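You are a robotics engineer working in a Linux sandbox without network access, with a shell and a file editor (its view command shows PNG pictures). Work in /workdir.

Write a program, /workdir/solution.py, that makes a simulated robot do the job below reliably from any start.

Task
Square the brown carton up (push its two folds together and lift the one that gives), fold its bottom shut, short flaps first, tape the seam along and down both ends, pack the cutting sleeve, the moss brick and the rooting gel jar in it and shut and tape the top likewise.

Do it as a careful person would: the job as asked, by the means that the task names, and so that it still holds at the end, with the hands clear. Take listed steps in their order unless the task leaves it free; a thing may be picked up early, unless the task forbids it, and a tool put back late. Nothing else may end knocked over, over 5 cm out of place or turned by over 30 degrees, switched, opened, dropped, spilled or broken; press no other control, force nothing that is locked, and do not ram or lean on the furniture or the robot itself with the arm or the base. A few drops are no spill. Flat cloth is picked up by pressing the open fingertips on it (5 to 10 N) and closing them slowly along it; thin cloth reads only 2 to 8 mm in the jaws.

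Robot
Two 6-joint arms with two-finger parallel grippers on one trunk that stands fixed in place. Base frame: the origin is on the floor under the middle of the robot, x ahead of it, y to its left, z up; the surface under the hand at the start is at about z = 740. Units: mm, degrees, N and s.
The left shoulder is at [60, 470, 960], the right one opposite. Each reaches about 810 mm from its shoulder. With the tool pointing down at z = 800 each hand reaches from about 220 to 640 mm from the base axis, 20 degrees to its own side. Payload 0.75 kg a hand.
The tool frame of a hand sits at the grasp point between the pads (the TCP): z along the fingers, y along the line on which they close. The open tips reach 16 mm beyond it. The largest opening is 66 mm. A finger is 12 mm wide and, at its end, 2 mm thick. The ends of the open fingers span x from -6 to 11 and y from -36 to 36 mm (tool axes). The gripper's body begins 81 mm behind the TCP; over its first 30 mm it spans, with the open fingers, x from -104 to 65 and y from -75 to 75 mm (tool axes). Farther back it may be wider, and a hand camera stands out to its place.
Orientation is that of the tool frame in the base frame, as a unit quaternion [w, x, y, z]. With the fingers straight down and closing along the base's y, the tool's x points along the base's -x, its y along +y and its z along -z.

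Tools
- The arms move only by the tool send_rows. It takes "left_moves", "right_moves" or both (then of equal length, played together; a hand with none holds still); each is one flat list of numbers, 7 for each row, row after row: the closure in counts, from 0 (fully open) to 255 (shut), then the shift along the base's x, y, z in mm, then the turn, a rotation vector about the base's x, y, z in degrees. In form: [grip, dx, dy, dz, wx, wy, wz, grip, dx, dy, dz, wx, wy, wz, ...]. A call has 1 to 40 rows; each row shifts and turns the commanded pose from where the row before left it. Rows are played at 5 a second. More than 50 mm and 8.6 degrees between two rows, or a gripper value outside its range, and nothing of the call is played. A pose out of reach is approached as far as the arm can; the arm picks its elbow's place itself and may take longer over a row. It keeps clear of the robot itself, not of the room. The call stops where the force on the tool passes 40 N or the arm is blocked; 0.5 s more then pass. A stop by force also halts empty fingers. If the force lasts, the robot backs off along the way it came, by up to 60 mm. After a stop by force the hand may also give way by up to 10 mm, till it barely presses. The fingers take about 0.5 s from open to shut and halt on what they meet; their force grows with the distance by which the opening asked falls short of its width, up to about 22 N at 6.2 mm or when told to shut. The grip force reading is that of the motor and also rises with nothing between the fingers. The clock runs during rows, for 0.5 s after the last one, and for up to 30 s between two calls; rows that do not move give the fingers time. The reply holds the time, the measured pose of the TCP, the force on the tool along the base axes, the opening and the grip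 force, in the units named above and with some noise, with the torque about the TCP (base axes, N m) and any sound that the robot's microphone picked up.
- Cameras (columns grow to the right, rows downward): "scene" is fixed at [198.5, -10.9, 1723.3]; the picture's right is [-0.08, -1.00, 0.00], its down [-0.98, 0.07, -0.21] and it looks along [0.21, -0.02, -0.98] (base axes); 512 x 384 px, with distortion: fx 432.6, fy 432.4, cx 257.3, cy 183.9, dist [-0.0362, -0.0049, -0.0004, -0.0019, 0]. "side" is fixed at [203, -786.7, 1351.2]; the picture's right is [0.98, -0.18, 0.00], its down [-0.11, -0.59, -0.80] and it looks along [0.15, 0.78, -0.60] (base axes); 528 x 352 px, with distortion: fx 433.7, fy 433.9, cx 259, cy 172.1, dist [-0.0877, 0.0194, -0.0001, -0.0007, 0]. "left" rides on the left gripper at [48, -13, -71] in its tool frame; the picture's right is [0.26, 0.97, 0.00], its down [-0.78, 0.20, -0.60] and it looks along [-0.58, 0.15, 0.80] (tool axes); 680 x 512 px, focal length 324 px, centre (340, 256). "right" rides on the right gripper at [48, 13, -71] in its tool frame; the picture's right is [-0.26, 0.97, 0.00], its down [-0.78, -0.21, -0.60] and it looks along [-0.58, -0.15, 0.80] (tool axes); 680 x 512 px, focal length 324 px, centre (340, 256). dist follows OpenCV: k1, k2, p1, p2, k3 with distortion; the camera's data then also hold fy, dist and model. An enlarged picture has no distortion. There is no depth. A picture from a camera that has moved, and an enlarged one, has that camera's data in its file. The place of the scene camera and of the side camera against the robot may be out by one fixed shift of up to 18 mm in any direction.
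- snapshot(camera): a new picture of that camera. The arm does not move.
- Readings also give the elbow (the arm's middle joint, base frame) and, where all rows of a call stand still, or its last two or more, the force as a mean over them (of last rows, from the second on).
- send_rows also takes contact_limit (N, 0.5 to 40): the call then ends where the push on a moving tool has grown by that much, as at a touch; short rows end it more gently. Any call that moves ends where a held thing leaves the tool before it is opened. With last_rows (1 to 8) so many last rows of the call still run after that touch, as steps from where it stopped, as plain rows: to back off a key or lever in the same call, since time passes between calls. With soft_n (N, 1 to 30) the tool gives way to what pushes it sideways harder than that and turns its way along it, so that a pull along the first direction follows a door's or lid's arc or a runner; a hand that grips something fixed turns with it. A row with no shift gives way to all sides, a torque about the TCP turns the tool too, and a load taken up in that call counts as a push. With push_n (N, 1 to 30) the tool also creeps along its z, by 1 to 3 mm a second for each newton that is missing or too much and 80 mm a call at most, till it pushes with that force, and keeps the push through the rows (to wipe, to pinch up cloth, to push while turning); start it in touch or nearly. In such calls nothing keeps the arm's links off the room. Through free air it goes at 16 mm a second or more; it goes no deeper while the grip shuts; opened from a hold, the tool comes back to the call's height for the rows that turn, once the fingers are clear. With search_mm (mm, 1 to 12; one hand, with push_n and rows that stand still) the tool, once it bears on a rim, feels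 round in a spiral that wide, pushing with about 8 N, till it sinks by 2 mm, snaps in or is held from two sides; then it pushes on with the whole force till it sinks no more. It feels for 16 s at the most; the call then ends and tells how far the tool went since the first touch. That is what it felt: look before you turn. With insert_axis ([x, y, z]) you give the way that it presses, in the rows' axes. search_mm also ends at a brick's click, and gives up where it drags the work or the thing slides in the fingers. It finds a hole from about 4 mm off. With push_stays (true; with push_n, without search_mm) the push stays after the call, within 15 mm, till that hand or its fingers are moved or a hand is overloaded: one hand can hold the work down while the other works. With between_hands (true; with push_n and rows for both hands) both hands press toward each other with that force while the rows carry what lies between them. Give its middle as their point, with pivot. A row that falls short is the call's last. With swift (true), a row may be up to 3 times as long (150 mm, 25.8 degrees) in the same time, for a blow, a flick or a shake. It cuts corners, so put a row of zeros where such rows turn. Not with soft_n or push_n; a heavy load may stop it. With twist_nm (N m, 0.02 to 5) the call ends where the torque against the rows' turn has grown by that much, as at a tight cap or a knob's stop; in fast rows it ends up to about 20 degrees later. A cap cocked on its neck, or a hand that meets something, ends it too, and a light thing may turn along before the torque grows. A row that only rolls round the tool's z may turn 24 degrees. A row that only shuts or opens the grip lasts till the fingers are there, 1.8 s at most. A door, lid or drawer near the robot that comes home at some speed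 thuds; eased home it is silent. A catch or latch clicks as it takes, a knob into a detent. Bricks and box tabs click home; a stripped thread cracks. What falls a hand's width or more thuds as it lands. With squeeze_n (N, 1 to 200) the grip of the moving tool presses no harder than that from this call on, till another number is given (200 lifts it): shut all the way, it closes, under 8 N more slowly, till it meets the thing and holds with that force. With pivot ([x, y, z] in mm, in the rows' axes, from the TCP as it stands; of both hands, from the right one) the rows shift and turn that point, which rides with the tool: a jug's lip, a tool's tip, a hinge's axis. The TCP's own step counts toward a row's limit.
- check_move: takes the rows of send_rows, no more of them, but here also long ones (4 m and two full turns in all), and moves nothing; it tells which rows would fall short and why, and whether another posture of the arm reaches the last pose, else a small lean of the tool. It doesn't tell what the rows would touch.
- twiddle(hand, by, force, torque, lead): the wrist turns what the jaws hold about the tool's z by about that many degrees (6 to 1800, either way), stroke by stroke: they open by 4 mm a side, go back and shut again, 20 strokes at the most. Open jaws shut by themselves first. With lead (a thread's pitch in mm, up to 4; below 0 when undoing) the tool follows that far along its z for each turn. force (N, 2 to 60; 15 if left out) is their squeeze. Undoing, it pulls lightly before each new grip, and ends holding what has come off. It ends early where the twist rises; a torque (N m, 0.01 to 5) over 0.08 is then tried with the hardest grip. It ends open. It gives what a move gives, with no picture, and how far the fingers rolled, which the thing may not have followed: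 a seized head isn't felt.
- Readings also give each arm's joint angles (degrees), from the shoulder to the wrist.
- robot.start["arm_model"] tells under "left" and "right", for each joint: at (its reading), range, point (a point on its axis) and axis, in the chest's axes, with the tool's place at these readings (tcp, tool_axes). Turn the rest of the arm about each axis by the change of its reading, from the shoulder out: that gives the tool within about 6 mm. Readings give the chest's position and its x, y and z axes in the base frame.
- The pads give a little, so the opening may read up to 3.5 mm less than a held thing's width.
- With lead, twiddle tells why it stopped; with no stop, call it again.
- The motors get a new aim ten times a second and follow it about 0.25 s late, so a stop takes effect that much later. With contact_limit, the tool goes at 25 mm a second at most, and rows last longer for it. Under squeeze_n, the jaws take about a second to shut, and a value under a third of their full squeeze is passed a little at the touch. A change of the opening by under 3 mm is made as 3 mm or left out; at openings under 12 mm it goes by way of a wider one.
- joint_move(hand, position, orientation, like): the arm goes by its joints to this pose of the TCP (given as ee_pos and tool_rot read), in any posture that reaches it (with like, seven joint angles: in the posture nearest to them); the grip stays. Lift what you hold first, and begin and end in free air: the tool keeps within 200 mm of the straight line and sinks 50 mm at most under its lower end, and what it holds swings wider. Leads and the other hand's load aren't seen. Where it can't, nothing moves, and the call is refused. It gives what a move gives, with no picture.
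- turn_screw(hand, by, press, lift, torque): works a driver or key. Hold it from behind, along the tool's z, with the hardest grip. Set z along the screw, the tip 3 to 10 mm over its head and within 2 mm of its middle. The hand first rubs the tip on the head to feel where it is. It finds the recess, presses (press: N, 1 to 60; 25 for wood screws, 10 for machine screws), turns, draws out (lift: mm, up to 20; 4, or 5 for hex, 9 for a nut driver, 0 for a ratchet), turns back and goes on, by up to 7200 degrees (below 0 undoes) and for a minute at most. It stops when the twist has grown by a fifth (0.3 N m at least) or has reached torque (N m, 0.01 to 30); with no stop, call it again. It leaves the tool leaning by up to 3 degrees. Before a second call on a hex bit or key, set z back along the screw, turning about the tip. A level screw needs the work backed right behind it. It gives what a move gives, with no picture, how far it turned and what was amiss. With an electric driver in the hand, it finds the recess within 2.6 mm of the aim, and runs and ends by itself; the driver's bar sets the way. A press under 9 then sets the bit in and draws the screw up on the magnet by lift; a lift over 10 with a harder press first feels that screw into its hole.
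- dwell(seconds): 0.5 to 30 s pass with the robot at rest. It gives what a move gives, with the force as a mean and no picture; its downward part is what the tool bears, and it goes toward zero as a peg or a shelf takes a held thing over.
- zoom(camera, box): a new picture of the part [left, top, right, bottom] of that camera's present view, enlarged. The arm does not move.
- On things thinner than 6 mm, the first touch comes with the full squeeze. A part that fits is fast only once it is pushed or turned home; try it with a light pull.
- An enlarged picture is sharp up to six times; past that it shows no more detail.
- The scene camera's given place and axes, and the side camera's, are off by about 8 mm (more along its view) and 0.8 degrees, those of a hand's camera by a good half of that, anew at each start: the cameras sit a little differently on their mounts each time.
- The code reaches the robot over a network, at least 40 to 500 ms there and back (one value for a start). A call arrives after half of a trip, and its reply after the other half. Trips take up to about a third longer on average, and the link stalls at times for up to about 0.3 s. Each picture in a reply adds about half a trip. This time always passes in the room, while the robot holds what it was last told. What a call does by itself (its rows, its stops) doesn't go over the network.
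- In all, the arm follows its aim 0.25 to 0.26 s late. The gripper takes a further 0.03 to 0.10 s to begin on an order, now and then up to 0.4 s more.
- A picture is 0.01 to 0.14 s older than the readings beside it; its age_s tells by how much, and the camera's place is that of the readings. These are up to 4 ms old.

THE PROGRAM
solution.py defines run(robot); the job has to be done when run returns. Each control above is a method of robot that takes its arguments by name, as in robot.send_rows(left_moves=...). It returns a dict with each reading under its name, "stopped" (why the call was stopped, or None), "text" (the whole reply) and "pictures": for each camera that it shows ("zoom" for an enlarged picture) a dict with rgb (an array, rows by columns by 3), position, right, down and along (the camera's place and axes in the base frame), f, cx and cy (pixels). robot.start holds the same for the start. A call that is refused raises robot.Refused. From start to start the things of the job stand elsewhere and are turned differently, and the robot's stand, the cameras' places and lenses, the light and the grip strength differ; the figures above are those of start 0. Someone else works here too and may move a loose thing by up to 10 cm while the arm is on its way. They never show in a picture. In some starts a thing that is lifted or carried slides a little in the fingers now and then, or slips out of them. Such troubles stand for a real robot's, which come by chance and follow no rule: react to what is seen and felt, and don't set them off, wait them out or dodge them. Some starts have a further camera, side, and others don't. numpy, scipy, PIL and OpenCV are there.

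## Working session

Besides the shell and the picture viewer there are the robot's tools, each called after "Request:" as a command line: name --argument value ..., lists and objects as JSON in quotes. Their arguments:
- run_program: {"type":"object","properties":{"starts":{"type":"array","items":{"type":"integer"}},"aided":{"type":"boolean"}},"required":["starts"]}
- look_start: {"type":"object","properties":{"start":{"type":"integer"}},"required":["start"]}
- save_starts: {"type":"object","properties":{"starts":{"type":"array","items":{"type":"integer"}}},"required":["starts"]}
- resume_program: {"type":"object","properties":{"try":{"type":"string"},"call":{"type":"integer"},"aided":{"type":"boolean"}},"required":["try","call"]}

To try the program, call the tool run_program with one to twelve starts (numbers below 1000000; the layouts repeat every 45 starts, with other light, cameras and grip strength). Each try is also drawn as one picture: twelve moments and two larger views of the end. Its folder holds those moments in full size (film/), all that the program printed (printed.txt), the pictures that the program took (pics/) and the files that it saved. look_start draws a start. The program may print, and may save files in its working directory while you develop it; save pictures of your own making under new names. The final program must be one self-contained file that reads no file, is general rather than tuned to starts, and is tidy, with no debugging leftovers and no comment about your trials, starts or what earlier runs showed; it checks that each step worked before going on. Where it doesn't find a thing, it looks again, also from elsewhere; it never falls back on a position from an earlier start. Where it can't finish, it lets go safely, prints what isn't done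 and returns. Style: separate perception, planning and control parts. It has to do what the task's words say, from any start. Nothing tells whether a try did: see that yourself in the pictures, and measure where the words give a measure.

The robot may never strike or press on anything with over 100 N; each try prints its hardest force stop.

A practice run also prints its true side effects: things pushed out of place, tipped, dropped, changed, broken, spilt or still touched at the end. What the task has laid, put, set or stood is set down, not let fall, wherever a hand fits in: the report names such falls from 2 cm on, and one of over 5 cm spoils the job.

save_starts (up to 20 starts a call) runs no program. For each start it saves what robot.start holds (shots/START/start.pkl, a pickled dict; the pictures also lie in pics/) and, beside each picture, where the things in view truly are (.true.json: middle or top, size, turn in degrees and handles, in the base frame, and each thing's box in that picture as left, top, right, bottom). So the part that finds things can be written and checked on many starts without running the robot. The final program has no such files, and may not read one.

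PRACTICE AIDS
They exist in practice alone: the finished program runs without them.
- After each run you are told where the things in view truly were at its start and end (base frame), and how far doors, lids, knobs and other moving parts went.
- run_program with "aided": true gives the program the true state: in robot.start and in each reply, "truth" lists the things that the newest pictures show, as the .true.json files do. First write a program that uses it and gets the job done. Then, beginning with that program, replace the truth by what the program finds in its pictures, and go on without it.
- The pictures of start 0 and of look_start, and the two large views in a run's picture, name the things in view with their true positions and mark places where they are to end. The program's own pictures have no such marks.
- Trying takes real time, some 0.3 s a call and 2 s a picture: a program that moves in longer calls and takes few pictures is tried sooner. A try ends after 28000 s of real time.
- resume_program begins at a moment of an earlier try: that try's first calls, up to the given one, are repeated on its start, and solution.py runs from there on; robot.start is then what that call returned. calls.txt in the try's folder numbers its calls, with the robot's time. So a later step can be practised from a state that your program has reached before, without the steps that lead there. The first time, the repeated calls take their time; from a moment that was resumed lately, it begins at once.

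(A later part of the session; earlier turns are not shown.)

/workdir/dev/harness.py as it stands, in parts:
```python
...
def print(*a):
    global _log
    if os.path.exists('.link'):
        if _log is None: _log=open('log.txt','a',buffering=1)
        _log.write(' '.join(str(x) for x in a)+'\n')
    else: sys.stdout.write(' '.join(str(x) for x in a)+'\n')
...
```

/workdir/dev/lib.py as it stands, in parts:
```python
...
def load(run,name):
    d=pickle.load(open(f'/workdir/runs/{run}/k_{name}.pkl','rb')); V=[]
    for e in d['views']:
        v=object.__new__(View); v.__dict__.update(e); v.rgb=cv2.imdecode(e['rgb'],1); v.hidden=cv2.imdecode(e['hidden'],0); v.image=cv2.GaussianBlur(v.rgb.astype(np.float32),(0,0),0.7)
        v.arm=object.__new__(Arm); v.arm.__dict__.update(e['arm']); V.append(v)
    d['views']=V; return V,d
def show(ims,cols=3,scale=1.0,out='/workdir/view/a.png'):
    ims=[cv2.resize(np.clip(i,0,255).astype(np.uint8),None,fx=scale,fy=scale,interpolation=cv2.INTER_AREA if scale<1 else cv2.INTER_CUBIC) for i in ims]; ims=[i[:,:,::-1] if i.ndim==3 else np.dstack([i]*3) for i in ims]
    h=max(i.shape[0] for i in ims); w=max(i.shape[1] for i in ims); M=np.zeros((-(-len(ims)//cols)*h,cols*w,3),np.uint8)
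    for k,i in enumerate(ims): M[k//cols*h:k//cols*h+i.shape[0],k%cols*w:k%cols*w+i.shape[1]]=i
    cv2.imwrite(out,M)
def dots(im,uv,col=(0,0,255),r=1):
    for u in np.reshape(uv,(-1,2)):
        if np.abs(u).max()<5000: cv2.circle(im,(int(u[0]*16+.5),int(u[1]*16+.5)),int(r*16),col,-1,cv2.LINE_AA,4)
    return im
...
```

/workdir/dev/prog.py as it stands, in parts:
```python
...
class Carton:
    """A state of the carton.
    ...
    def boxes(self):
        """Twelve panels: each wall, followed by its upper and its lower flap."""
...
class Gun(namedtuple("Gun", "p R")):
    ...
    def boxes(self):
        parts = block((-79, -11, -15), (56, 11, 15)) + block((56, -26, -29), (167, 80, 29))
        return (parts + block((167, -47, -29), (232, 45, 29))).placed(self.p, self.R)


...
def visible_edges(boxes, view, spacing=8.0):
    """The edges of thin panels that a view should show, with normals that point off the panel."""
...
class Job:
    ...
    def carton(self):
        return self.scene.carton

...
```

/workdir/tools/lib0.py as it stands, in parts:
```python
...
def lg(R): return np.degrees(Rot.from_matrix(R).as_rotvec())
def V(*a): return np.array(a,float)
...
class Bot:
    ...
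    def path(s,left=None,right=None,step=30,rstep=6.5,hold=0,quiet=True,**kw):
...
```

Request:
run_program --starts '[21,10,28,4]' --aided true

```text
start 21: the program crashed; ended at 800 s after 414 calls; force stops 4, the hardest at 40 N; side effects: none; picture: runs/081_start21/film.png
truly, at the start (base frame, mm): brown carton middle [373.0, -171.0, 742.0], turned -61.0 degrees; cutting sleeve middle [512.0, 83.0, 759.0], turned -121.0 degrees; brown carton inside top [335.0, -193.0, 818.0], turned -61.0 degrees; moss brick middle [402.0, 82.0, 756.0], turned -91.0 degrees; rooting gel jar middle [319.0, 129.0, 760.0], turned -123.0 degrees; brown carton front bottom flap middle [296.0, -214.0, 742.0], turned to 0.0 degrees (shut 90.0, open 0.0); brown carton back bottom flap middle [369.0, -345.0, 751.0], turned to 0.0 degrees (shut 90.0, open 0.0); brown carton left bottom flap middle [282.0, -182.0, 748.0], turned to 0.0 degrees (shut 90.0, open 0.0); brown carton back wall middle [447.0, -302.0, 751.0], turned to 178.0 degrees (shut 90.0, open 0.0); brown carton left wall middle [356.0, -140.0, 748.0], turned to 2.0 degrees (shut 90.0, open 0.0); brown carton right bottom flap middle [390.0, -374.0, 744.0], turned to -0.0 degrees (shut 90.0, open 0.0); brown carton right wall middle [464.0, -332.0, 744.0], turned to 2.0 degrees (shut 90.0, open 0.0); brown carton front top flap middle [451.0, -127.0, 742.0], turned to 0.0 degrees (shut 90.0, open 0.0); brown carton left top flap middle [430.0, -99.0, 748.0], turned to 0.0 degrees (shut 90.0, open 0.0); brown carton back top flap middle [524.0, -258.0, 751.0], turned to 0.0 degrees (shut 90.0, open 0.0); brown carton right top flap middle [538.0, -291.0, 744.0], turned to -0.0 degrees (shut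 90.0, open 0.0)
truly, at the end (base frame, mm): brown carton middle [310.0, 3.0, 866.0], turned -87.0 degrees; cutting sleeve middle [560.0, 268.0, 759.0], turned -89.0 degrees; brown carton inside top [386.0, 7.0, 911.0], turned -87.0 degrees; moss brick middle [470.0, 251.0, 756.0], turned 0.0 degrees; rooting gel jar middle [387.0, 247.0, 760.0], turned -61.0 degrees; brown carton left bottom flap middle [381.0, 117.0, 951.0], turned to 1.2 degrees (shut 90.0, open 0.0); brown carton right bottom flap middle [392.0, -105.0, 951.0], turned to 1.3 degrees (shut 90.0, open 0.0); brown carton front bottom flap middle [311.0, 3.0, 955.0], turned to 1.2 degrees (shut 90.0, open 0.0); brown carton back bottom flap middle [460.0, 9.0, 955.0], turned to 5.2 degrees (shut 90.0, open 0.0); brown carton right wall middle [392.0, -106.0, 866.0], turned to 89.3 degrees (shut 90.0, open 0.0); brown carton left wall middle [381.0, 118.0, 866.0], turned to 89.3 degrees (shut 90.0, open 0.0); brown carton back wall middle [463.0, 9.0, 866.0], turned to 90.7 degrees (shut 90.0, open 0.0); brown carton right top flap middle [392.0, -105.0, 781.0], turned to 0.2 degrees (shut 90.0, open 0.0); brown carton left top flap middle [381.0, 118.0, 781.0], turned to -0.8 degrees (shut 90.0, open 0.0); brown carton front top flap middle [309.0, 3.0, 778.0], turned to -1.1 degrees (shut 90.0, open 0.0)
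truly, parts that move: brown carton front bottom flap turns from 90 (shut) to 0 (open) degrees: 0 at the start, -0.1 to 5.3 on the way, 1.2 at the end; brown carton back bottom flap turns from 90 (shut) to 0 (open) degrees: 0 at the start, 0 to 20.4 on the way, 5.2 at the end; brown carton left bottom flap turns from 90 (shut) to 0 (open) degrees: 0 at the start, 0 to 2.4 on the way, 1.2 at the end; brown carton back wall turns from 90 (shut) to 0 (open) degrees: 178 at the start, 45 to 178 on the way, 90.7 at the end; brown carton left wall turns from 90 (shut) to 0 (open) degrees: 2 at the start, 2 to 135 on the way, 89.3 at the end; brown carton right bottom flap turns from 90 (shut) to 0 (open) degrees: -0 at the start, -4.4 to 2.5 on the way, 1.3 at the end; brown carton right wall turns from 90 (shut) to 0 (open) degrees: 2 at the start, 2 to 135 on the way, 89.3 at the end; brown carton front top flap turns from 90 (shut) to 0 (open) degrees: 0 at the start, -2.7 to 0.7 on the way, -1.1 at the end
t):
  File "solution.py", line 2317, in run
    getattr(job,name)()
    ~~~~~~~~~~~~~~~~~^^
  File "solution.py", line 2085, in shut
    self.attempt("fold the long flaps", lambda: self.fold_flaps(next(wanted)), lambda: self.carton.upper[::2].min() > Carton.CREASED)
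    ~~~~~~~~~~~~^^^^^^^^^^^^^^^^^^^^^^^^^^^^^^^^^^^^^^^^^^^^^^^^^^^^^^^^^^^^^^^^^^^^^^^^^^^^^^^^^^^^^^^^^^^^^^^^^^^^^^^^^^^^^^^^^^^^^
  File "solution.py", line 1834, in attempt
    act()
    ~~~^^
  File "solution.py", line 2085, in <lambda>
    self.attempt("fold the long flaps", lambda: self.fold_flaps(next(wanted)), lambda: self.carton.upper[::2].min() > Carton.CREASED)
                                                ~~~~~~~~~~~~~~~^^^^^^^^^^^^^^
  File "solution.py", line 2266, in g
    print(f'[{SPY.n}] >',name,*[x for x in a if isinstance(x,(str,int,float))]); return f(self,*a,**k)
                                                                                        ~^^^^^^^^^^^^^
  File "solution.py", line 2074, in fold_flaps
    self.attempt("fold the short flaps", lambda: self.fold_short_flaps(wanted), lambda: self.carton.upper[1::2].min() > wanted)
    ~~~~~~~~~~~~^^^^^^^^^^^^^^^^^^^^^^^^^^^^^^^^^^^^^^^^^^^^^^^^^^^^^^^^^^^^^^^^^^^^^^^^^^^^^^^^^^^^^^^^^^^^^^^^^^^^^^^^^^^^^^^
  File "solution.py", line 1839, in attempt
    raise GiveUp(f"could not {what}")
<run_path>.GiveUp: could not fold the short flaps

During handling of the above exception, another exception occurred:

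Traceback (most recent call last):
  File "solution.py", line 2324, in run
    print("## FAILED\n"+"\n".join(l for l in traceback.format_exc().splitlines() if "~~" not in l and "^^" not in l)[-700:]); peek('error')
                                                                                                                              ~~~~^^^^^^^^^
  File "solution.py", line 2229, in peek
    SPY.snapshot(camera='scene'); print(f'[{SPY.n}]',tag,'| TRUE',truth_line())
                                                                  ~~~~~~~~~~^^
  File "solution.py", line 2226, in truth_line
    elif 'yaw' in t: o.append(f"{n.split()[-1]}{[int(x) for x in t['centre']]} y{t['yaw']:.0f} t{t['tilt']:.0f}")
                                                                 ~^^^^^^^^^^
KeyError: 'centre'

start 10: the program crashed; ended at 1168 s after 509 calls; force stops 3, the hardest at 40 N; side effects: none; picture: runs/081_start10/film.png
truly, at the start (base frame, mm): brown carton middle [307.0, -167.0, 742.0], turned -98.0 degrees; cutting sleeve middle [451.0, 46.0, 759.0], turned -74.0 degrees; brown carton inside top [263.0, -161.0, 818.0], turned -98.0 degrees; moss brick middle [363.0, 46.0, 756.0], turned -81.0 degrees; rooting gel jar middle [279.0, 87.0, 760.0], turned -82.0 degrees; brown carton left wall middle [312.0, -133.0, 748.0], turned to 2.0 degrees (shut 90.0, open 0.0); brown carton back top flap middle [373.0, -329.0, 751.0], turned to 0.0 degrees (shut 90.0, open 0.0); brown carton left top flap middle [396.0, -145.0, 748.0], turned to 0.0 degrees (shut 90.0, open 0.0); red tape gun middle [312.0, -613.0, 769.0], turned -7.0 degrees; brown carton left bottom flap middle [228.0, -120.0, 748.0], turned to 0.0 degrees (shut 90.0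, open 0.0); brown carton front top flap middle [395.0, -180.0, 742.0], turned to 0.0 degrees (shut 90.0, open 0.0); brown carton front bottom flap middle [219.0, -155.0, 742.0], turned to 0.0 degrees (shut 90.0, open 0.0); yellow t-shirt middle [758.0, -376.0, 772.0], its own corners (two of the hem, then the upper outer ends) [[679.0, -380.0, 741.0], [751.0, -372.0, 741.0], [807.0, -474.0, 741.0], [703.0, -299.0, 741.0]], the middle of its top edge [842.0, -398.0, 745.0], 20% lying open; brown carton back wall middle [285.0, -316.0, 751.0], turned to 178.0 degrees (shut 90.0, open 0.0); carton leaflet middle [690.0, 40.0, 873.0], turned -102.0 degrees; tea towel middle [756.0, -682.0, 763.0], its own corners [[766.0, -544.0, 741.0], [687.0, -689.0, 741.0], [828.0, -790.0, 741.0], [834.0, -650.0, 752.0]], 23% lying open
truly, at the end (base frame, mm): brown carton middle [300.0, -11.0, 866.0], turned -89.0 degrees; cutting sleeve middle [552.0, 249.0, 759.0], turned 0.0 degrees; brown carton inside top [376.0, -9.0, 911.0], turned -89.0 degrees; moss brick middle [416.0, 247.0, 756.0], turned 0.0 degrees; rooting gel jar middle [322.0, 249.0, 760.0], turned 38.0 degrees; brown carton right bottom flap middle [379.0, -84.0, 911.0], turned to 92.8 degrees (shut 90.0, open 0.0); brown carton right wall middle [379.0, -122.0, 866.0], turned to 88.6 degrees (shut 90.0, open 0.0); brown carton front bottom flap middle [338.0, -10.0, 917.0], turned to 90.5 degrees (shut 90.0, open 0.0); brown carton left bottom flap middle [374.0, 63.0, 910.0], turned to 95.0 degrees (shut 90.0, open 0.0); brown carton back bottom flap middle [415.0, -11.0, 917.0], turned to 90.4 degrees (shut 90.0, open 0.0); brown carton left wall middle [374.0, 101.0, 866.0], turned to 88.6 degrees (shut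 90.0, open 0.0); brown carton right top flap middle [379.0, -122.0, 782.0], turned to -0.0 degrees (shut 90.0, open 0.0); brown carton back wall middle [453.0, -10.0, 866.0], turned to 91.4 degrees (shut 90.0, open 0.0); brown carton front top flap middle [300.0, -11.0, 778.0], turned to 0.8 degrees (shut 90.0, open 0.0); brown carton left top flap middle [374.0, 101.0, 782.0], turned to 0.0 degrees (shut 90.0, open 0.0); brown carton back top flap middle [453.0, -10.0, 778.0], turned to 0.8 degrees (shut 90.0, open 0.0)
truly, parts that move: brown carton left wall turns from 90 (shut) to 0 (open) degrees: 2 at the start, 2 to 135 on the way, 88.6 at the end; brown carton back top flap turns from 90 (shut) to 0 (open) degrees: 0 at the start, -0.2 to 2.5 on the way, 0.8 at the end; brown carton left top flap turns from 90 (shut) to 0 (open) degrees: 0 at the start, 0 to 0 on the way, 0 at the end; brown carton left bottom flap turns from 90 (shut) to 0 (open) degrees: 0 at the start, 0 to 162.9 on the way, 95 at the end; brown carton front top flap turns from 90 (shut) to 0 (open) degrees: 0 at the start, -0.8 to 0.8 on the way, 0.8 at the end; brown carton front bottom flap turns from 90 (shut) to 0 (open) degrees: 0 at the start, -1.4 to 90.6 on the way, 90.5 at the end; brown carton back wall turns from 90 (shut) to 0 (open) degrees: 178 at the start, 45 to 178 on the way, 91.4 at the end; brown carton back bottom flap turns from 90 (shut) to 0 (open) degrees: 0 at the start, -1.4 to 90.5 on the way, 90.4 at the end
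Traceback (most recent call last):
  File "solution.py", line 2317, in run
    getattr(job,name)()
    ~~~~~~~~~~~~~~~~~^^
  File "solution.py", line 2155, in tape
    self.tape_right_half()
    ~~~~~~~~~~~~~~~~~~~~^^
  File "solution.py", line 2151, in tape_right_half
    self.attempt("tape the seam", act, lambda: self.carton.upper[::2].min() > 80 and not self.scene.bare_half("right"))
    ~~~~~~~~~~~~^^^^^^^^^^^^^^^^^^^^^^^^^^^^^^^^^^^^^^^^^^^^^^^^^^^^^^^^^^^^^^^^^^^^^^^^^^^^^^^^^^^^^^^^^^^^^^^^^^^^^^^
  File "solution.py", line 1839, in attempt
    raise GiveUp(f"could not {what}")
<run_path>.GiveUp: could not tape the seam

During handling of the above exception, another exception occurred:

Traceback (most recent call last):
  File "solution.py", line 2324, in run
    print("## FAILED\n"+"\n".join(l for l in traceback.format_exc().splitlines() if "~~" not in l and "^^" not in l)[-700:]); peek('error')
                                                                                                                              ~~~~^^^^^^^^^
  File "solution.py", line 2229, in peek
    SPY.snapshot(camera='scene'); print(f'[{SPY.n}]',tag,'| TRUE',truth_line())
                                                                  ~~~~~~~~~~^^
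  File "solution.py", line 2226, in truth_line
    elif 'yaw' in t: o.append(f"{n.split()[-1]}{[int(x) for x in t['centre']]} y{t['yaw']:.0f} t{t['tilt']:.0f}")
                                                                 ~^^^^^^^^^^
KeyError: 'centre'

start 28: the program ran to its end; ended at 683 s after 310 calls; force stops 0; side effects: none; picture: runs/081_start28/film.png
truly, at the start (base frame, mm): brown carton middle [462.0, -91.0, 742.0], turned -64.0 degrees; cutting sleeve middle [605.0, 148.0, 759.0], turned -87.0 degrees; brown carton inside top [422.0, -111.0, 818.0], turned -64.0 degrees; moss brick middle [519.0, 144.0, 756.0], turned -113.0 degrees; rooting gel jar middle [412.0, 177.0, 760.0], turned -96.0 degrees; brown carton front bottom flap middle [383.0, -131.0, 742.0], turned to 0.0 degrees (shut 90.0, open 0.0); brown carton left bottom flap middle [370.0, -98.0, 748.0], turned to 0.0 degrees (shut 90.0, open 0.0); brown carton back bottom flap middle [449.0, -265.0, 751.0], turned to 0.0 degrees (shut 90.0, open 0.0); brown carton left wall middle [446.0, -60.0, 748.0], turned to 2.0 degrees (shut 90.0, open 0.0); brown carton back wall middle [529.0, -226.0, 751.0], turned to 178.0 degrees (shut 90.0, open 0.0); brown carton left top flap middle [523.0, -22.0, 748.0], turned to 0.0 degrees (shut 90.0, open 0.0); brown carton front top flap middle [542.0, -52.0, 742.0], turned to 0.0 degrees (shut 90.0, open 0.0); brown carton back top flap middle [608.0, -186.0, 751.0], turned to 0.0 degrees (shut 90.0, open 0.0)
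truly, at the end (base frame, mm): brown carton middle [381.0, -92.0, 866.0], turned 0.0 degrees; cutting sleeve middle [561.0, 247.0, 759.0], turned 0.0 degrees; moss brick middle [423.0, 266.0, 756.0], turned 0.0 degrees; rooting gel jar middle [331.0, 243.0, 760.0], turned -7.0 degrees; brown carton left bottom flap middle [309.0, -18.0, 910.0], turned to 94.3 degrees (shut 90.0, open 0.0); brown carton back bottom flap middle [386.0, 31.0, 940.0], turned to 53.3 degrees (shut 90.0, open 0.0); brown carton left wall middle [271.0, -16.0, 866.0], turned to 87.5 degrees (shut 90.0, open 0.0); brown carton front bottom flap middle [380.0, -62.0, 940.0], turned to 53.3 degrees (shut 90.0, open 0.0); brown carton back wall middle [386.0, 61.0, 866.0], turned to 92.5 degrees (shut 90.0, open 0.0); brown carton right bottom flap middle [457.0, -14.0, 911.0], turned to 93.5 degrees (shut 90.0, open 0.0); brown carton left top flap middle [271.0, -16.0, 782.0], turned to 0.0 degrees (shut 90.0, open 0.0); brown carton back top flap middle [386.0, 61.0, 778.0], turned to 0.0 degrees (shut 90.0, open 0.0); brown carton front top flap middle [381.0, -92.0, 778.0], turned to 0.4 degrees (shut 90.0, open 0.0); brown carton right wall middle [495.0, -15.0, 866.0], turned to 87.5 degrees (shut 90.0, open 0.0)
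truly, parts that move: brown carton front bottom flap turns from 90 (shut) to 0 (open) degrees: 0 at the start, 0 to 90.4 on the way, 53.3 at the end; brown carton left bottom flap turns from 90 (shut) to 0 (open) degrees: 0 at the start, 0 to 163 on the way, 94.3 at the end; brown carton back bottom flap turns from 90 (shut) to 0 (open) degrees: 0 at the start, 0 to 90.4 on the way, 53.3 at the end; brown carton left wall turns from 90 (shut) to 0 (open) degrees: 2 at the start, 2 to 135 on the way, 87.5 at the end; brown carton back wall turns from 90 (shut) to 0 (open) degrees: 178 at the start, 45 to 178 on the way, 92.5 at the end; brown carton left top flap turns from 90 (shut) to 0 (open) degrees: 0 at the start, 0 to 0 on the way, 0 at the end; brown carton front top flap turns from 90 (shut) to 0 (open) degrees: 0 at the start, -0.5 to 0.4 on the way, 0.4 at the end; brown carton back top flap turns from 90 (shut) to 0 (open) degrees: 0 at the start, -0.1 to 1.8 on the way, 0 at the end

start 4: the program crashed; ended at 915 s after 471 calls; force stops 6, the hardest at 44 N; side effects: none; picture: runs/081_start4/film.png
truly, at the start (base frame, mm): brown carton middle [474.0, -281.0, 742.0], turned -99.0 degrees; cutting sleeve middle [558.0, 2.0, 759.0], turned -90.0 degrees; brown carton inside top [430.0, -274.0, 818.0], turned -99.0 degrees; moss brick middle [450.0, 21.0, 756.0], turned -71.0 degrees; rooting gel jar middle [366.0, -1.0, 760.0], turned -100.0 degrees; brown carton back bottom flap middle [364.0, -416.0, 751.0], turned to 0.0 degrees (shut 90.0, open 0.0); brown carton left bottom flap middle [396.0, -233.0, 748.0], turned to 0.0 degrees (shut 90.0, open 0.0); brown carton back wall middle [452.0, -429.0, 751.0], turned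 to 178.0 degrees (shut 90.0, open 0.0); brown carton front bottom flap middle [386.0, -267.0, 742.0], turned to 0.0 degrees (shut 90.0, open 0.0); brown carton left wall middle [480.0, -246.0, 748.0], turned to 2.0 degrees (shut 90.0, open 0.0); brown carton back top flap middle [539.0, -442.0, 751.0], turned to 0.0 degrees (shut 90.0, open 0.0); brown carton front top flap middle [562.0, -294.0, 742.0], turned to 0.0 degrees (shut 90.0, open 0.0); brown carton left top flap middle [564.0, -259.0, 748.0], turned to 0.0 degrees (shut 90.0, open 0.0); carton leaflet middle [738.0, -63.0, 873.0], turned -96.0 degrees; red tape gun middle [428.0, -669.0, 769.0], turned -4.0 degrees
truly, at the end (base frame, mm): brown carton middle [307.0, -4.0, 866.0], turned -87.0 degrees; cutting sleeve middle [557.0, 250.0, 759.0], turned -1.0 degrees; brown carton inside top [383.0, -1.0, 911.0], turned -87.0 degrees; moss brick middle [427.0, 250.0, 756.0], turned 1.0 degrees; rooting gel jar middle [334.0, 249.0, 760.0], turned -41.0 degrees; brown carton left bottom flap middle [379.0, 108.0, 951.0], turned to 1.3 degrees (shut 90.0, open 0.0); brown carton front bottom flap middle [308.0, -4.0, 955.0], turned to 1.2 degrees (shut 90.0, open 0.0); brown carton right bottom flap middle [388.0, -113.0, 951.0], turned to 1.4 degrees (shut 90.0, open 0.0); brown carton back bottom flap middle [455.0, -1.0, 955.0], turned to 8.3 degrees (shut 90.0, open 0.0); brown carton left wall middle [379.0, 109.0, 866.0], turned to 88.7 degrees (shut 90.0, open 0.0); brown carton right wall middle [389.0, -114.0, 866.0], turned to 88.7 degrees (shut 90.0, open 0.0); brown carton back wall middle [460.0, -1.0, 866.0], turned to 91.3 degrees (shut 90.0, open 0.0); brown carton left top flap middle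 [379.0, 109.0, 781.0], turned to 0.3 degrees (shut 90.0, open 0.0); brown carton front top flap middle [306.0, -4.0, 778.0], turned to -1.3 degrees (shut 90.0, open 0.0); brown carton right top flap middle [388.0, -114.0, 781.0], turned to 0.0 degrees (shut 90.0, open 0.0); brown carton back top flap middle [457.0, -1.0, 778.0], turned to 4.3 degrees (shut 90.0, open 0.0)
truly, parts that move: brown carton back bottom flap turns from 90 (shut) to 0 (open) degrees: 0 at the start, 0 to 29.2 on the way, 8.3 at the end; brown carton left bottom flap turns from 90 (shut) to 0 (open) degrees: 0 at the start, -1.8 to 2.5 on the way, 1.3 at the end; brown carton back wall turns from 90 (shut) to 0 (open) degrees: 178 at the start, 45 to 178 on the way, 91.3 at the end; brown carton front bottom flap turns from 90 (shut) to 0 (open) degrees: 0 at the start, 0 to 5.1 on the way, 1.2 at the end; brown carton left wall turns from 90 (shut) to 0 (open) degrees: 2 at the start, 2 to 135 on the way, 88.7 at the end; brown carton back top flap turns from 90 (shut) to 0 (open) degrees: 0 at the start, 0 to 17.2 on the way, 4.3 at the end; brown carton front top flap turns from 90 (shut) to 0 (open) degrees: 0 at the start, -3.1 to 1 on the way, -1.3 at the end; brown carton left top flap turns from 90 (shut) to 0 (open) degrees: 0 at the start, 0 to 0.3 on the way, 0.3 at the end
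t):
  File "solution.py", line 2317, in run
    getattr(job,name)()
    ~~~~~~~~~~~~~~~~~^^
  File "solution.py", line 2085, in shut
    self.attempt("fold the long flaps", lambda: self.fold_flaps(next(wanted)), lambda: self.carton.upper[::2].min() > Carton.CREASED)
    ~~~~~~~~~~~~^^^^^^^^^^^^^^^^^^^^^^^^^^^^^^^^^^^^^^^^^^^^^^^^^^^^^^^^^^^^^^^^^^^^^^^^^^^^^^^^^^^^^^^^^^^^^^^^^^^^^^^^^^^^^^^^^^^^^
  File "solution.py", line 1834, in attempt
    act()
    ~~~^^
  File "solution.py", line 2085, in <lambda>
    self.attempt("fold the long flaps", lambda: self.fold_flaps(next(wanted)), lambda: self.carton.upper[::2].min() > Carton.CREASED)
                                                ~~~~~~~~~~~~~~~^^^^^^^^^^^^^^
  File "solution.py", line 2266, in g
    print(f'[{SPY.n}] >',name,*[x for x in a if isinstance(x,(str,int,float))]); return f(self,*a,**k)
                                                                                        ~^^^^^^^^^^^^^
  File "solution.py", line 2074, in fold_flaps
    self.attempt("fold the short flaps", lambda: self.fold_short_flaps(wanted), lambda: self.carton.upper[1::2].min() > wanted)
    ~~~~~~~~~~~~^^^^^^^^^^^^^^^^^^^^^^^^^^^^^^^^^^^^^^^^^^^^^^^^^^^^^^^^^^^^^^^^^^^^^^^^^^^^^^^^^^^^^^^^^^^^^^^^^^^^^^^^^^^^^^^
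  File "solution.py", line 1839, in attempt
    raise GiveUp(f"could not {what}")
<run_path>.GiveUp: could not fold the short flaps

During handling of the above exception, another exception occurred:

Traceback (most recent call last):
  File "solution.py", line 2324, in run
    print("## FAILED\n"+"\n".join(l for l in traceback.format_exc().splitlines() if "~~" not in l and "^^" not in l)[-700:]); peek('error')
                                                                                                                              ~~~~^^^^^^^^^
  File "solution.py", line 2229, in peek
    SPY.snapshot(camera='scene'); print(f'[{SPY.n}]',tag,'| TRUE',truth_line())
                                                                  ~~~~~~~~~~^^
  File "solution.py", line 2226, in truth_line
    elif 'yaw' in t: o.append(f"{n.split()[-1]}{[int(x) for x in t['centre']]} y{t['yaw']:.0f} t{t['tilt']:.0f}")
                                                                 ~^^^^^^^^^^
KeyError: 'centre'
```

```bash
cd /workdir && sed -i "s/elif 'yaw' in t: o.append/elif 'yaw' in t and 'centre' in t and 'tilt' in t: o.append/" dev/harness.py; for s in 21 28; do echo == $s; grep -v '^ *File\|^    ' runs/081_start$s/log.txt | cut -c1-200 | head -70; done
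```

```text
== 21
## find the things call 0 t 0 robot t 0.0
[85] sleeve [513.  79. 740.] 59.0 0.59
[85] brick [404.   79.5 740. ] 90.0 0.77
[85] jar [320.5 126.  740. ] 0.0 0.73
[90] gun [ 305.8 -607.2  769. ] 25.5 0.82
gauge [ 0.6 -2.2  0. ] -0.1
## make room for the carton call 90 t 200 robot t 207.4
[90] > put_aside cutting sleeve
[94] sleeve [513.  78. 740.] 59.0 0.53 err [ 0.1 -2.7] 0.1 z 759.0 tilt 0
[112] sleeve [562. 264. 740.] 90.0 0.58 err [ 0.8 -1.6] -0.9 z 759.0 tilt 0
[112] > put_aside moss brick
[117] brick [404.   79.5 740. ] 88.5 0.78 err [ 1.1 -0.3] -0.4 z 756.0 tilt 0
[133] brick [472.5 248.  740. ] 0.0 0.66 err [ 1.4 -0.7] 0.1 z 756.0 tilt 0
[133] > put_aside rooting gel jar
[138] jar [320.5 126.  740. ] 0.0 0.8 err [ 0.5 -0.9] -56.9 z 760.0 tilt 0
[148] jar [328.5  31.5 740. ] 0.0 0.74 err [ 0.6 -0.4] -57.9 z 760.0 tilt 0
[153] jar [328.5  32.  740. ] 0.0 0.76 err [0.6 0.1] -57.9 z 760.0 tilt 0
[166] jar [389.5 244.  740. ] 0.0 0.73 err [ 1.4 -0.8] 61.1 z 760.0 tilt 0
## square the carton up call 166 t 309 robot t 311.2
[166] > open_up
[166] > slide_flat
[178] EST 1 [ 365.3 -121.   743.9  -74.5    1.9] [-0.2  0.  -0.3 -0.3] 0.98
[178] > slide_flat
log error locate_carton KeyError('centre')
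Trying to push the carton open: the carton does not give.
[206] > recover
[215] EST 1 [408.1 -79.3 743.9 -94.3   1.9] [1.  0.  0.1 1.3] 0.94
[215] > open_up
[215] > slide_flat
log error locate_carton KeyError('centre')
[257] EST 1 [ 402.9 -112.5  743.7  -93.6   82.9] [-0.2  4.5  0.   0.4] 0.79
[257] > stand_up
[280] EST 1 [491.6 -85.4 744.4 -95.6  68.4] [ 1.9 -1.6  6.7 -1.1] 0.87
[280] > stand_up
[299] EST 0 [366.9 -43.9 867.6 -89.9  79.4] [ 1.8 -1.7  5.1  0.3] 0.72
## fold the bottom shut call 299 t 607 robot t 571.4
[299] > fold_flaps 87.0
[299] > fold_short_flaps 87.0
[299] > turn 90
[312] EST 0 [374.1 -13.9 868.3  89.9  89.7] [ 5.6  0.2  1.6 -2.1] 0.81
[318] STOPPED stopped in row 17 (left hand): the force on the tool passed its limit at 40 N (the readings are from after the stop); the commanded pose is now the measured one
Trying to fold the short flaps: stopped in row 17 (left hand): the force on the tool passed its limit at 40 N (the readings are from after the stop); the commanded pose is now the measured one.
[318] > recover
[327] EST 0 [388.4  20.5 868.9  93.8  88.5] [5.8 1.5 1.9 0.6] 0.83
[327] > fold_short_flaps 87.0
[327] > turn 90
[338] EST 0 [372.6 -15.  868.   90.1  89.6] [5.8 1.3 1.7 0.9] 0.79
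[346] STOPPED stopped in row 18 (left hand): the force on the tool passed its limit at 40 N (the readings are from after the stop); the commanded pose is now the measured one
Trying to fold the short flaps: stopped in row 18 (left hand): the force on the tool passed its limit at 40 N (the readings are from after the stop); the commanded pose is now the measured one.
[346] > recover
[355] EST 0 [390.9  10.2 868.8  92.6  88.2] [5.5 1.6 1.7 0.3] 0.78
[355] > fold_short_flaps 87.0
[355] > turn 90
[368] EST 0 [374.9 -15.2 867.6  89.3  90.4] [5.2 1.3 1.7 0.7] 0.78
[376] STOPPED stopped in row 18 (left hand): the force on the tool passed its limit at 40 N (the readings are from after the stop); the commanded pose is now the measured one
Trying to fold the short flaps: stopped in row 18 (left hand): the force on the tool passed its limit at 40 N (the readings are from after the stop); the commanded pose is now the measured one.
[376] > recover
[385] EST 0 [389.6  11.8 868.2  92.3  89.3] [5.6 1.4 1.7 0.4] 0.8
[385] > fold_short_flaps 87.0
[385] > turn 90
[396] EST 0 [374.  -15.3 867.3  89.6  90. ] [5.6 1.3 1.4 1. ] 0.79
[404] STOPPED stopped in row 17 (left hand): the force on the tool passed its limit at 40 N (the readings are from after the stop); the commanded pose is now the measured one
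Trying to fold the short flaps: stopped in row 17 (left hand): the force on the tool passed its limit at 40 N (the readings are from after the stop); the commanded pose is now the measured one.
[404] > recover
[413] EST 0 [387.7   3.1 868.1  92.5  89.3] [5.6 1.4 1.7 0.4] 0.82
## FAILED
) > Carton.CREASED)
<run_path>.GiveUp: could not fold the short flaps
== 28
## find the things call 0 t 0 robot t 0.0
[84] sleeve [608. 152. 740.] 93.5 0.62
[84] brick [521.5 147.5 740. ] 66.5 0.75
[84] jar [415.  180.5 740. ] 0.0 0.78
[89] gun [ 409.7 -553.   769. ] -5.0 0.86
gauge [5.4 3.8 0. ] 0.5
## make room for the carton call 89 t 192 robot t 202.4
[89] > put_aside cutting sleeve
[93] sleeve [608.5 153.  740. ] 93.0 0.48 err [ 0.3 -0.1] -0.5 z 759.0 tilt 0
Trying to put the cutting sleeve aside: the left arm's joints do not allow [608. 160. 773.].
[94] > recover
[103] EST 1 [467.1 -86.8 743.7 -63.4   2.1] [ 0.   0.  -0.7 -0. ] 0.95
[103] > put_aside cutting sleeve
[106] sleeve [608.  154.5 740. ] 93.5 0.46 err [-0.2  1.4] -0.0 z 759.0 tilt 0
[119] sleeve [562. 250. 740.] 0.0 0.54 err [-1.3 -1.7] -0.5 z 759.0 tilt 0
[119] > put_aside moss brick
[124] brick [522.5 149.5 740. ] 66.0 0.71 err [0.2 1.1] -1.5 z 756.0 tilt 0
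[142] brick [424.5 269.  740. ] -1.5 0.69 err [-0.6 -0.5] -2.0 z 756.0 tilt 0
[142] > put_aside rooting gel jar
[147] jar [415.  180.5 740. ] 0.0 0.76 err [0.  0.1] -84.5 z 760.0 tilt 0
[160] jar [333.  245.5 740. ] 0.0 0.71 err [-0.3 -0.1] 6.5 z 760.0 tilt 0
## square the carton up call 160 t 308 robot t 313.4
[160] > open_up
[160] > slide_flat
[172] EST 1 [ 393.  -118.3  743.   -86.2    2.1] [ 0.   0.   1.5 -0.3] 0.92
[203] EST 1 [ 394.2 -121.8  743.4  -85.1   83.4] [ 0.5  0.  -0.6  0.6] 0.94
[203] > stand_up
[222] EST 0 [388.4 -39.2 866.4 -90.9  83.6] [ 0.6  0.2 -0.4 -1.2] 0.74
## fold the bottom shut call 222 t 464 robot t 449.1
[222] > fold_flaps 87.0
[222] > fold_short_flaps 87.0
[222] > turn 90
[235] EST 0 [386.9 -14.3 866.   90.1  89.6] [-0.7 -0.1  0.9 -0.2] 0.76
[250] EST 0 [387.3 -13.6 865.8  90.3  89. ] [-0.2 93.9  0.2 94.1] 0.68
[250] > turn 0
[262] EST 0 [384.2 -18.6 867.  -45.5  87.5] [ 0.1 94.7  0.4 95.2] 0.64
[262] > turn 0
[275] EST 0 [320.1 -15.2 868.4   0.7  93.1] [  2.1 105.9  -0.8  48. ] 0.32 ERR [-59.2  -0.8   2.4  -0.9   0. ] [  0.7  12.4  -2.3 -46.4]
[280] EST 0 [311.8 -19.3 868.4   0.7  90.6] [ 4.1 88.9 -2.7 51.7] 0.36 ERR [-70.8  -5.1   2.4  -0.8   0. ] [  2.7  -4.6  -4.2 -42.7]
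[285] EST 0 [385.9 -13.  868.4   0.7  87.3] [ 0.8 96.   1.7 95.3] 0.71
[299] EST 0 [329.4 -12.4 866.7   0.8  83.9] [54.7 96.  55.7 95.3] 0.45 ERR [-64.2   0.1   0.7   0.3   0. ] [1.4 2.5 2.4 1. ]
[304] EST 0 [326.  -12.1 866.2   0.5  92.2] [53.6 96.  53.5 95.3] 0.4 ERR [-56.9   0.1   0.2  -0.    0. ] [0.3 2.5 0.2 1. ]
[309] EST 0 [361.  -11.7 866.2   0.6  90.1] [54.9 96.  55.7 95.3] 0.38 ERR [-24.6   0.5   0.2   0.1   0. ] [1.6 2.5 2.4 1. ]
## FAILED
act()
<run_path>.GiveUp: the carton is not to be seen as it should be
[310] error | TRUE babof=53 carton[381, -92, 866] y0 t90 sleeve[561, 247, 759] y0 t0 fbof=53 lbof=94 brick[423, 266, 756] y0 t0 rbof=94 jar[331, 243, 760] y-7 t0
```

```bash
cd /workdir && cat > tools/lg.sh <<'E'
#!/bin/bash
# lg.sh run_start from to : compact log lines with call numbers in a range
cd /workdir; awk -v a=${2:-0} -v b=${3:-99999} '{ if (match($0,/^\[[0-9]+\]/)) n=substr($0,2,RLENGTH-2)+0; if (n>=a && n<=b) print }' runs/$1/log.txt | grep -v '^ *File\|^    \|^Trying.*stopped in\|^log error' | sed 's/the force on the tool passed its limit at/force/; s/(the readings are from after the stop).*//; s/  */ /g' | cut -c1-${4:-170}
E
chmod +x tools/lg.sh; tools/lg.sh 081_start10 85; echo; tools/lg.sh 081_start4 150 400
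```

```text
[87] sleeve [448. 47. 740.] 106.0 0.6
[87] brick [361. 48.5 740. ] 99.0 0.75
[87] jar [275.5 88. 740. ] 0.0 0.76
[92] gun [ 232.5 -619.9 769. ] -6.2 0.89
gauge [-1.8 1. 0. ] -0.3
## make room for the carton call 92 t 220 robot t 236.9
[92] > put_aside cutting sleeve
[97] sleeve [448. 47. 740.] 106.0 0.51 err [-2.2 0.7] 0.3 z 759.0 tilt 0
[112] sleeve [551.5 251. 740. ] 0.0 0.42 err [-0.6 2.1] 0.3 z 759.0 tilt 0
[112] > put_aside moss brick
[117] brick [359. 50.5 740. ] 98.5 0.76 err [-3.2 3.8] -0.2 z 756.0 tilt 0
[133] brick [413.5 250. 740. ] 0.0 0.75 err [-2.6 2.5] 0.3 z 756.0 tilt 0
[133] > put_aside rooting gel jar
[137] jar [276. 88. 740.] 0.0 0.65 err [-2.4 -0.1] 82.3 z 760.0 tilt 0
[152] jar [320. 250. 740.] 0.0 0.74 err [-2.1 0.1] -37.7 z 760.0 tilt 0
## square the carton up call 152 t 320 robot t 331.3
[152] > open_up
[152] > slide_flat
[159] STOPPED stopped in row 7 (right hand): force 40 N 
[159] > recover
[168] EST 1 [ 310.2 -162.1 743.3 -98.1 2. ] [-0.1 0. 1.3 -0.6] 0.8
[168] > slide_flat
[173] STOPPED stopped in row 7 (right hand): force 40 N 
[173] > recover
[182] EST 1 [ 314.9 -159.1 744.6 -98.2 2. ] [ 0. 0. 0.5 -0.9] 0.86
[182] > slide_flat
[186] STOPPED stopped in row 7 (right hand): force 40 N 
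[186] > recover
[195] EST 1 [ 320.9 -156.5 744.4 -98.2 1.8] [ 0. 0. 0.6 -0.6] 0.81
[195] > slide_flat
[204] EST 1 [ 401.6 -111.4 743.8 -95.5 1.8] [ 0.2 0. 0. -0. ] 0.74 ERR [ 1.2 3. 0. 0.7 -0.2] [0. 0. 0. 0.]
[233] EST 1 [ 404.2 -113.9 744.4 -93.9 83.6] [-1. 0.9 0.9 0.3] 0.88
[233] > stand_up
[254] EST 0 [371.7 -25.8 868.2 -90.6 83. ] [ 0.8 -0.1 0.6 -0.2] 0.7
## fold the bottom shut call 254 t 561 robot t 551.2
[254] > fold_flaps 87.0
[254] > fold_short_flaps 87.0
[269] EST 0 [373.9 -21.5 867.7 88.2 87.3] [ -1.3 101.8 -1. 102.2] 0.69
[269] > turn 0
[282] EST 0 [371.8 -13.7 867.6 44.5 92.4] [-1.7 96.1 -0.7 91.1] 0.71
[282] > turn 0
[295] EST 0 [370.3 -13. 867.1 0.2 89.2] [-1. 95.4 2.5 90.8] 0.76
[308] EST 0 [372.2 -12.5 866.9 0.3 88.1] [53.5 95.4 53.9 90.8] 0.68
## tape the bottom call 308 t 749 robot t 706.4
[308] > turn 90
[321] EST 0 [369.3 -17.2 867.7 42.3 92.5] [53.6 95.4 53.1 90.8] 0.79
[321] > turn 90
[334] EST 0 [373.8 -13.8 864.3 91.4 88.6] [53.5 95.4 52.2 90.8] 0.7
[334] > tape_half 0
[335] > fetch_gun
[338] gun [ 425.2 -517.2 769. ] -143.8 0.82 err [62.1 32.3 0. ]
[342] gun [ 232.9 -620.3 769. ] -6.5 0.89 err [7.6 0.3 0. ]
[346] gun [ 426. -516.8 769. ] -143.5 0.83 err [63.1 32.5 0. ]
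[350] gun [ 232.8 -620.4 769. ] -6.5 0.89 err [7.5 0.2 0. ]
[353] gun [ 425.9 -517.2 769. ] -143.5 0.82 err [63. 32.1 0. ]
[357] gun [ 232.2 -620.5 769. ] -6.8 0.9 err [ 6.9 -0.2 0. ]
Trying to tape the seam: the tape gun does not stay where it is seen.
[357] > recover
[366] EST 0 [372.3 -14.1 865.6 91.3 88.6] [53.7 95.4 51.9 90.8] 0.74
[366] > tape_half 2
[367] > fetch_gun
[370] gun [ 232.7 -620.9 769. ] -5.5 0.96 err [7.2 1.2 0. ]
[386] held [ 6.5 -1.5 13.9] [ 44.8 -33.5 227.5] 0.89 true [ 7. -1.9 11.4] [ 42.4 -33.8 225.5]
[392] held [ 6.5 -1.5 13.7] [ 43.8 -33.5 227.5] 0.92 true [ 6.3 -0.6 10.4] [ 43.4 -36.9 223.6]
Trying to tape the seam: the right arm's joints do not allow [ 377. -58. 1179.].
[392] > recover
[394] > return_gun
[407] EST 0 [371.3 -14.4 867.5 91. 89.2] [53.8 95.4 52.2 90.8] 0.74
[407] > tape_half 4
[408] > fetch_gun
[413] gun [ 232.9 -625. 769. ] -4.5 0.96 err [7.2 0.5 0. ]
[433] held [ 6.6 -1.5 12.9] [ 49.8 -33.5 225.5] 0.89 true [ 7.8 -2.1 10.4] [ 48.4 -36.2 223.2]
[437] held [ 7.6 -1.5 13.2] [ 49.8 -33.5 226. ] 0.92 true [ 6.6 -1.8 10.2] [ 48.7 -36.2 222.7]
Trying to tape the seam: the right arm's joints do not allow [ 377. -58. 1180.].
[437] > recover
[439] > return_gun
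[452] EST 0 [372.5 -14.9 866.6 91.2 88.7] [53.9 95.4 52.2 90.7] 0.75
[452] > tape_half 6
[453] > fetch_gun
[456] gun [ 235.3 -624.9 769. ] -4.8 0.96 err [6.6 0.3 0. ]
[476] held [ 4.6 -1.5 12.2] [ 49.3 -33.5 224.5] 0.89 true [ 7. -1.9 9. ] [ 48.6 -36.5 221.5]
[480] held [ 4.6 -1.5 12.7] [ 49.3 -33.5 225. ] 0.93 true [ 6. -1.1 8.7] [ 46.7 -34.8 221.6]
[486] held [ 5.1 -1.5 11.9] [ 48.3 -33.5 224.5] 0.86 true [ 5.3 -0.9 7. ] [ 45.2 -34.1 220.1]
[493] > return_gun
[504] EST 0 [371.9 -8.4 868.2 91.4 88.9] [89.4 95.4 90.4 90.7] 0.67 ERR [-3.7 2.1 2.2 0.6 0. ] [-1. 0.4 -0.1 -2.1]
[506] bare 30
[508] bare 30
## FAILED
Traceback (most recent call last):
<run_path>.GiveUp: could not tape the seam

[152] brick [438. 40.5 740. ] 113.5 0.56 err [11.8 7.3] -0.9 z 756.0 tilt 0
[156] brick [427. 35. 740.] 114.5 0.87 err [0.8 1.8] 0.1 z 756.0 tilt 0
[159] brick [426. 36. 740.] 113.5 0.71 err [-0.2 2.8] -0.9 z 756.0 tilt 0
[174] brick [431.5 252. 740. ] 0.0 0.67 err [1.6 1.8] -1.4 z 756.0 tilt 0
[174] > put_aside rooting gel jar
[179] jar [370.5 0.5 740. ] 0.0 0.82 err [0.1 1.7] -80.4 z 760.0 tilt 0
[191] jar [339.5 250. 740. ] 0.0 0.64 err [2.6 1.4] 40.6 z 760.0 tilt 0
## square the carton up call 191 t 354 robot t 354.9
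[191] > open_up
[191] > slide_flat
[202] EST 1 [ 429.3 -122.9 742.9 -101.3 1.9] [ 0.6 0. -2.1 -0.5] 0.87
[202] > slide_flat
[214] EST 1 [ 406.2 -117.2 742.8 -96.1 1.9] [ 0.6 0. -0.9 0.8] 0.77
[232] STOPPED stopped in row 4 (right hand): force 40 N 
[232] > recover
[241] EST 1 [420.1 -90.9 743.9 -95.6 1.8] [0.5 0. 0.9 1.1] 0.91
[241] > open_up
[241] > slide_flat
[253] EST 1 [ 400.8 -108.7 742.8 -94.3 2. ] [0. 0. 0.1 1.4] 0.92
[282] EST 1 [ 398.4 -110.4 743.1 -93.3 83.3] [0.3 4. 0.3 0.4] 0.76
[282] > stand_up
[288] MOVED
Trying to stand the carton up: the carton is not where it was.
[288] > recover
[297] EST 1 [ 394. -108.8 739.5 -89.4 90.5] [0.3 2.8 1.5 0.4] 0.36 ERR [-32.1 0.1 -4.3 -2.7 0.3] [0. 0. 0. 0.]
[302] EST 1 [ 426.4 -109.6 745. -87.6 90.1] [0.1 3.6 1.2 0.6] 0.94
[302] > stand_up
[304] STOPPED stopped in row 27 (right hand): force 44 N 
[304] > recover
[313] EST 1 [ 426. -107.5 742. -87.3 92.3] [ 0.8 1.2 9.3 -2.4] 0.86
[313] > stand_up
[333] EST 1 [496.9 -90.4 745.3 -77.3 93.4] [ 1.2 2.8 13.1 -2.7] 0.86
[333] > stand_up
[354] EST 0 [368.1 -33.5 867.8 -90.3 89.3] [ 3.6 -0.1 6.4 0.3] 0.49
## fold the bottom shut call 354 t 728 robot t 680.9
[354] > fold_flaps 87.0
[354] > fold_short_flaps 87.0
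[354] > turn 90
[367] EST 0 [374.2 -16.9 868.4 90.4 89. ] [ 6.8 -0.8 4.1 0.2] 0.6
[373] STOPPED stopped in row 17 (left hand): force 40 N 
[373] > recover
[382] EST 0 [391.3 -9.9 868.5 92.4 89.2] [6.8 1.3 1.9 0.6] 0.76
[382] > fold_short_flaps 87.0
[382] > turn 90
[395] EST 0 [373.4 -13.9 867.6 90.3 88.8] [6.1 1.3 1.8 1.6] 0.71
```

```bash
cd /workdir && ls runs/081_start21/pics | grep png | sed -n '/^25[0-9]\|^26\|^27/p' | tr '\n' ' '; sed -n '258,274p' runs/081_start21/calls.txt | cut -c1-200; cat tools/pics.py
```

```text
255_right.png 258_left.png 261_right.png 262_scene.png 267_left.png 268_right.png 258 500.9 s send_rows
259 506.3 s send_rows
260 507.1 s send_rows
261 507.9 s send_rows
262 508.6 s send_rows
263 508.7 s snapshot
264 510.8 s send_rows
265 511.5 s send_rows
266 512.3 s send_rows
267 513.1 s send_rows
268 514.8 s send_rows
269 519.8 s send_rows
270 520.6 s send_rows
271 521.3 s send_rows
272 522.2 s send_rows
273 523.8 s send_rows
274 525.5 s send_rows
import sys,glob,cv2,numpy as np
run,a,b=sys.argv[1],int(sys.argv[2]),int(sys.argv[3]); cols=int(sys.argv[4]) if len(sys.argv)>4 else 3; sc=float(sys.argv[5]) if len(sys.argv)>5 else 0.6; pat=sys.argv[6] if len(sys.argv)>6 else '[lr]'
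F=[f for f in sorted(glob.glob(f'/workdir/runs/{run}*/pics/*_{pat}*.png')) if a<=int(f.split('/')[-1].split('_')[0])<=b]; print([f.split('/')[-1] for f in F])
I=[cv2.resize(cv2.imread(f),(int(680*sc),int(512*sc)),interpolation=cv2.INTER_AREA) for f in F]; I+=[I[0]*0]*(-len(I)%cols)
cv2.imwrite('/workdir/view/a.png',np.vstack([np.hstack(I[i:i+cols]) for i in range(0,len(I),cols)]))
```

```bash
cd /workdir && ls runs/081_start21/k_h* runs/081_start4/k_h* | xargs -n1 basename | tr '\n' ' '; cat >> dev/lib.py <<'E'
def overlay(v,carton,col=(0,0,255)):
    im=v.rgb.copy(); e=visible_edges(carton.boxes(),v,6); return dots(im,e.pixel,col,1.2)
E
python - <<'E'
import sys; sys.path.insert(0,'dev')
from lib import *
ims=[]
for run,n in (('081_start21','h263'),('081_start21','h286'),('081_start4','h288'),('081_start28','h209')):
    try: V,d=load(run,n)
    except Exception as e: print(e); continue
    ims.append(overlay(V[0],Carton(*d['guess'])))
show(ims,2,0.8)
E
```

```text
k_h172.pkl k_h184.pkl k_h195.pkl k_h221.pkl k_h233.pkl k_h263.pkl k_h284.pkl k_h306.pkl k_h317.pkl k_h332.pkl k_h345.pkl k_h362.pkl k_h375.pkl k_h390.pkl k_h403.pkl k_h208.pkl k_h220.pkl k_h247.pkl k_h259.pkl k_h288.pkl k_h337.pkl k_h361.pkl k_h372.pkl k_h389.pkl k_h402.pkl k_h419.pkl k_h432.pkl k_h449.pkl k_h460.pkl [Errno 2] No such file or directory: '/workdir/runs/081_start21/k_h286.pkl'
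```

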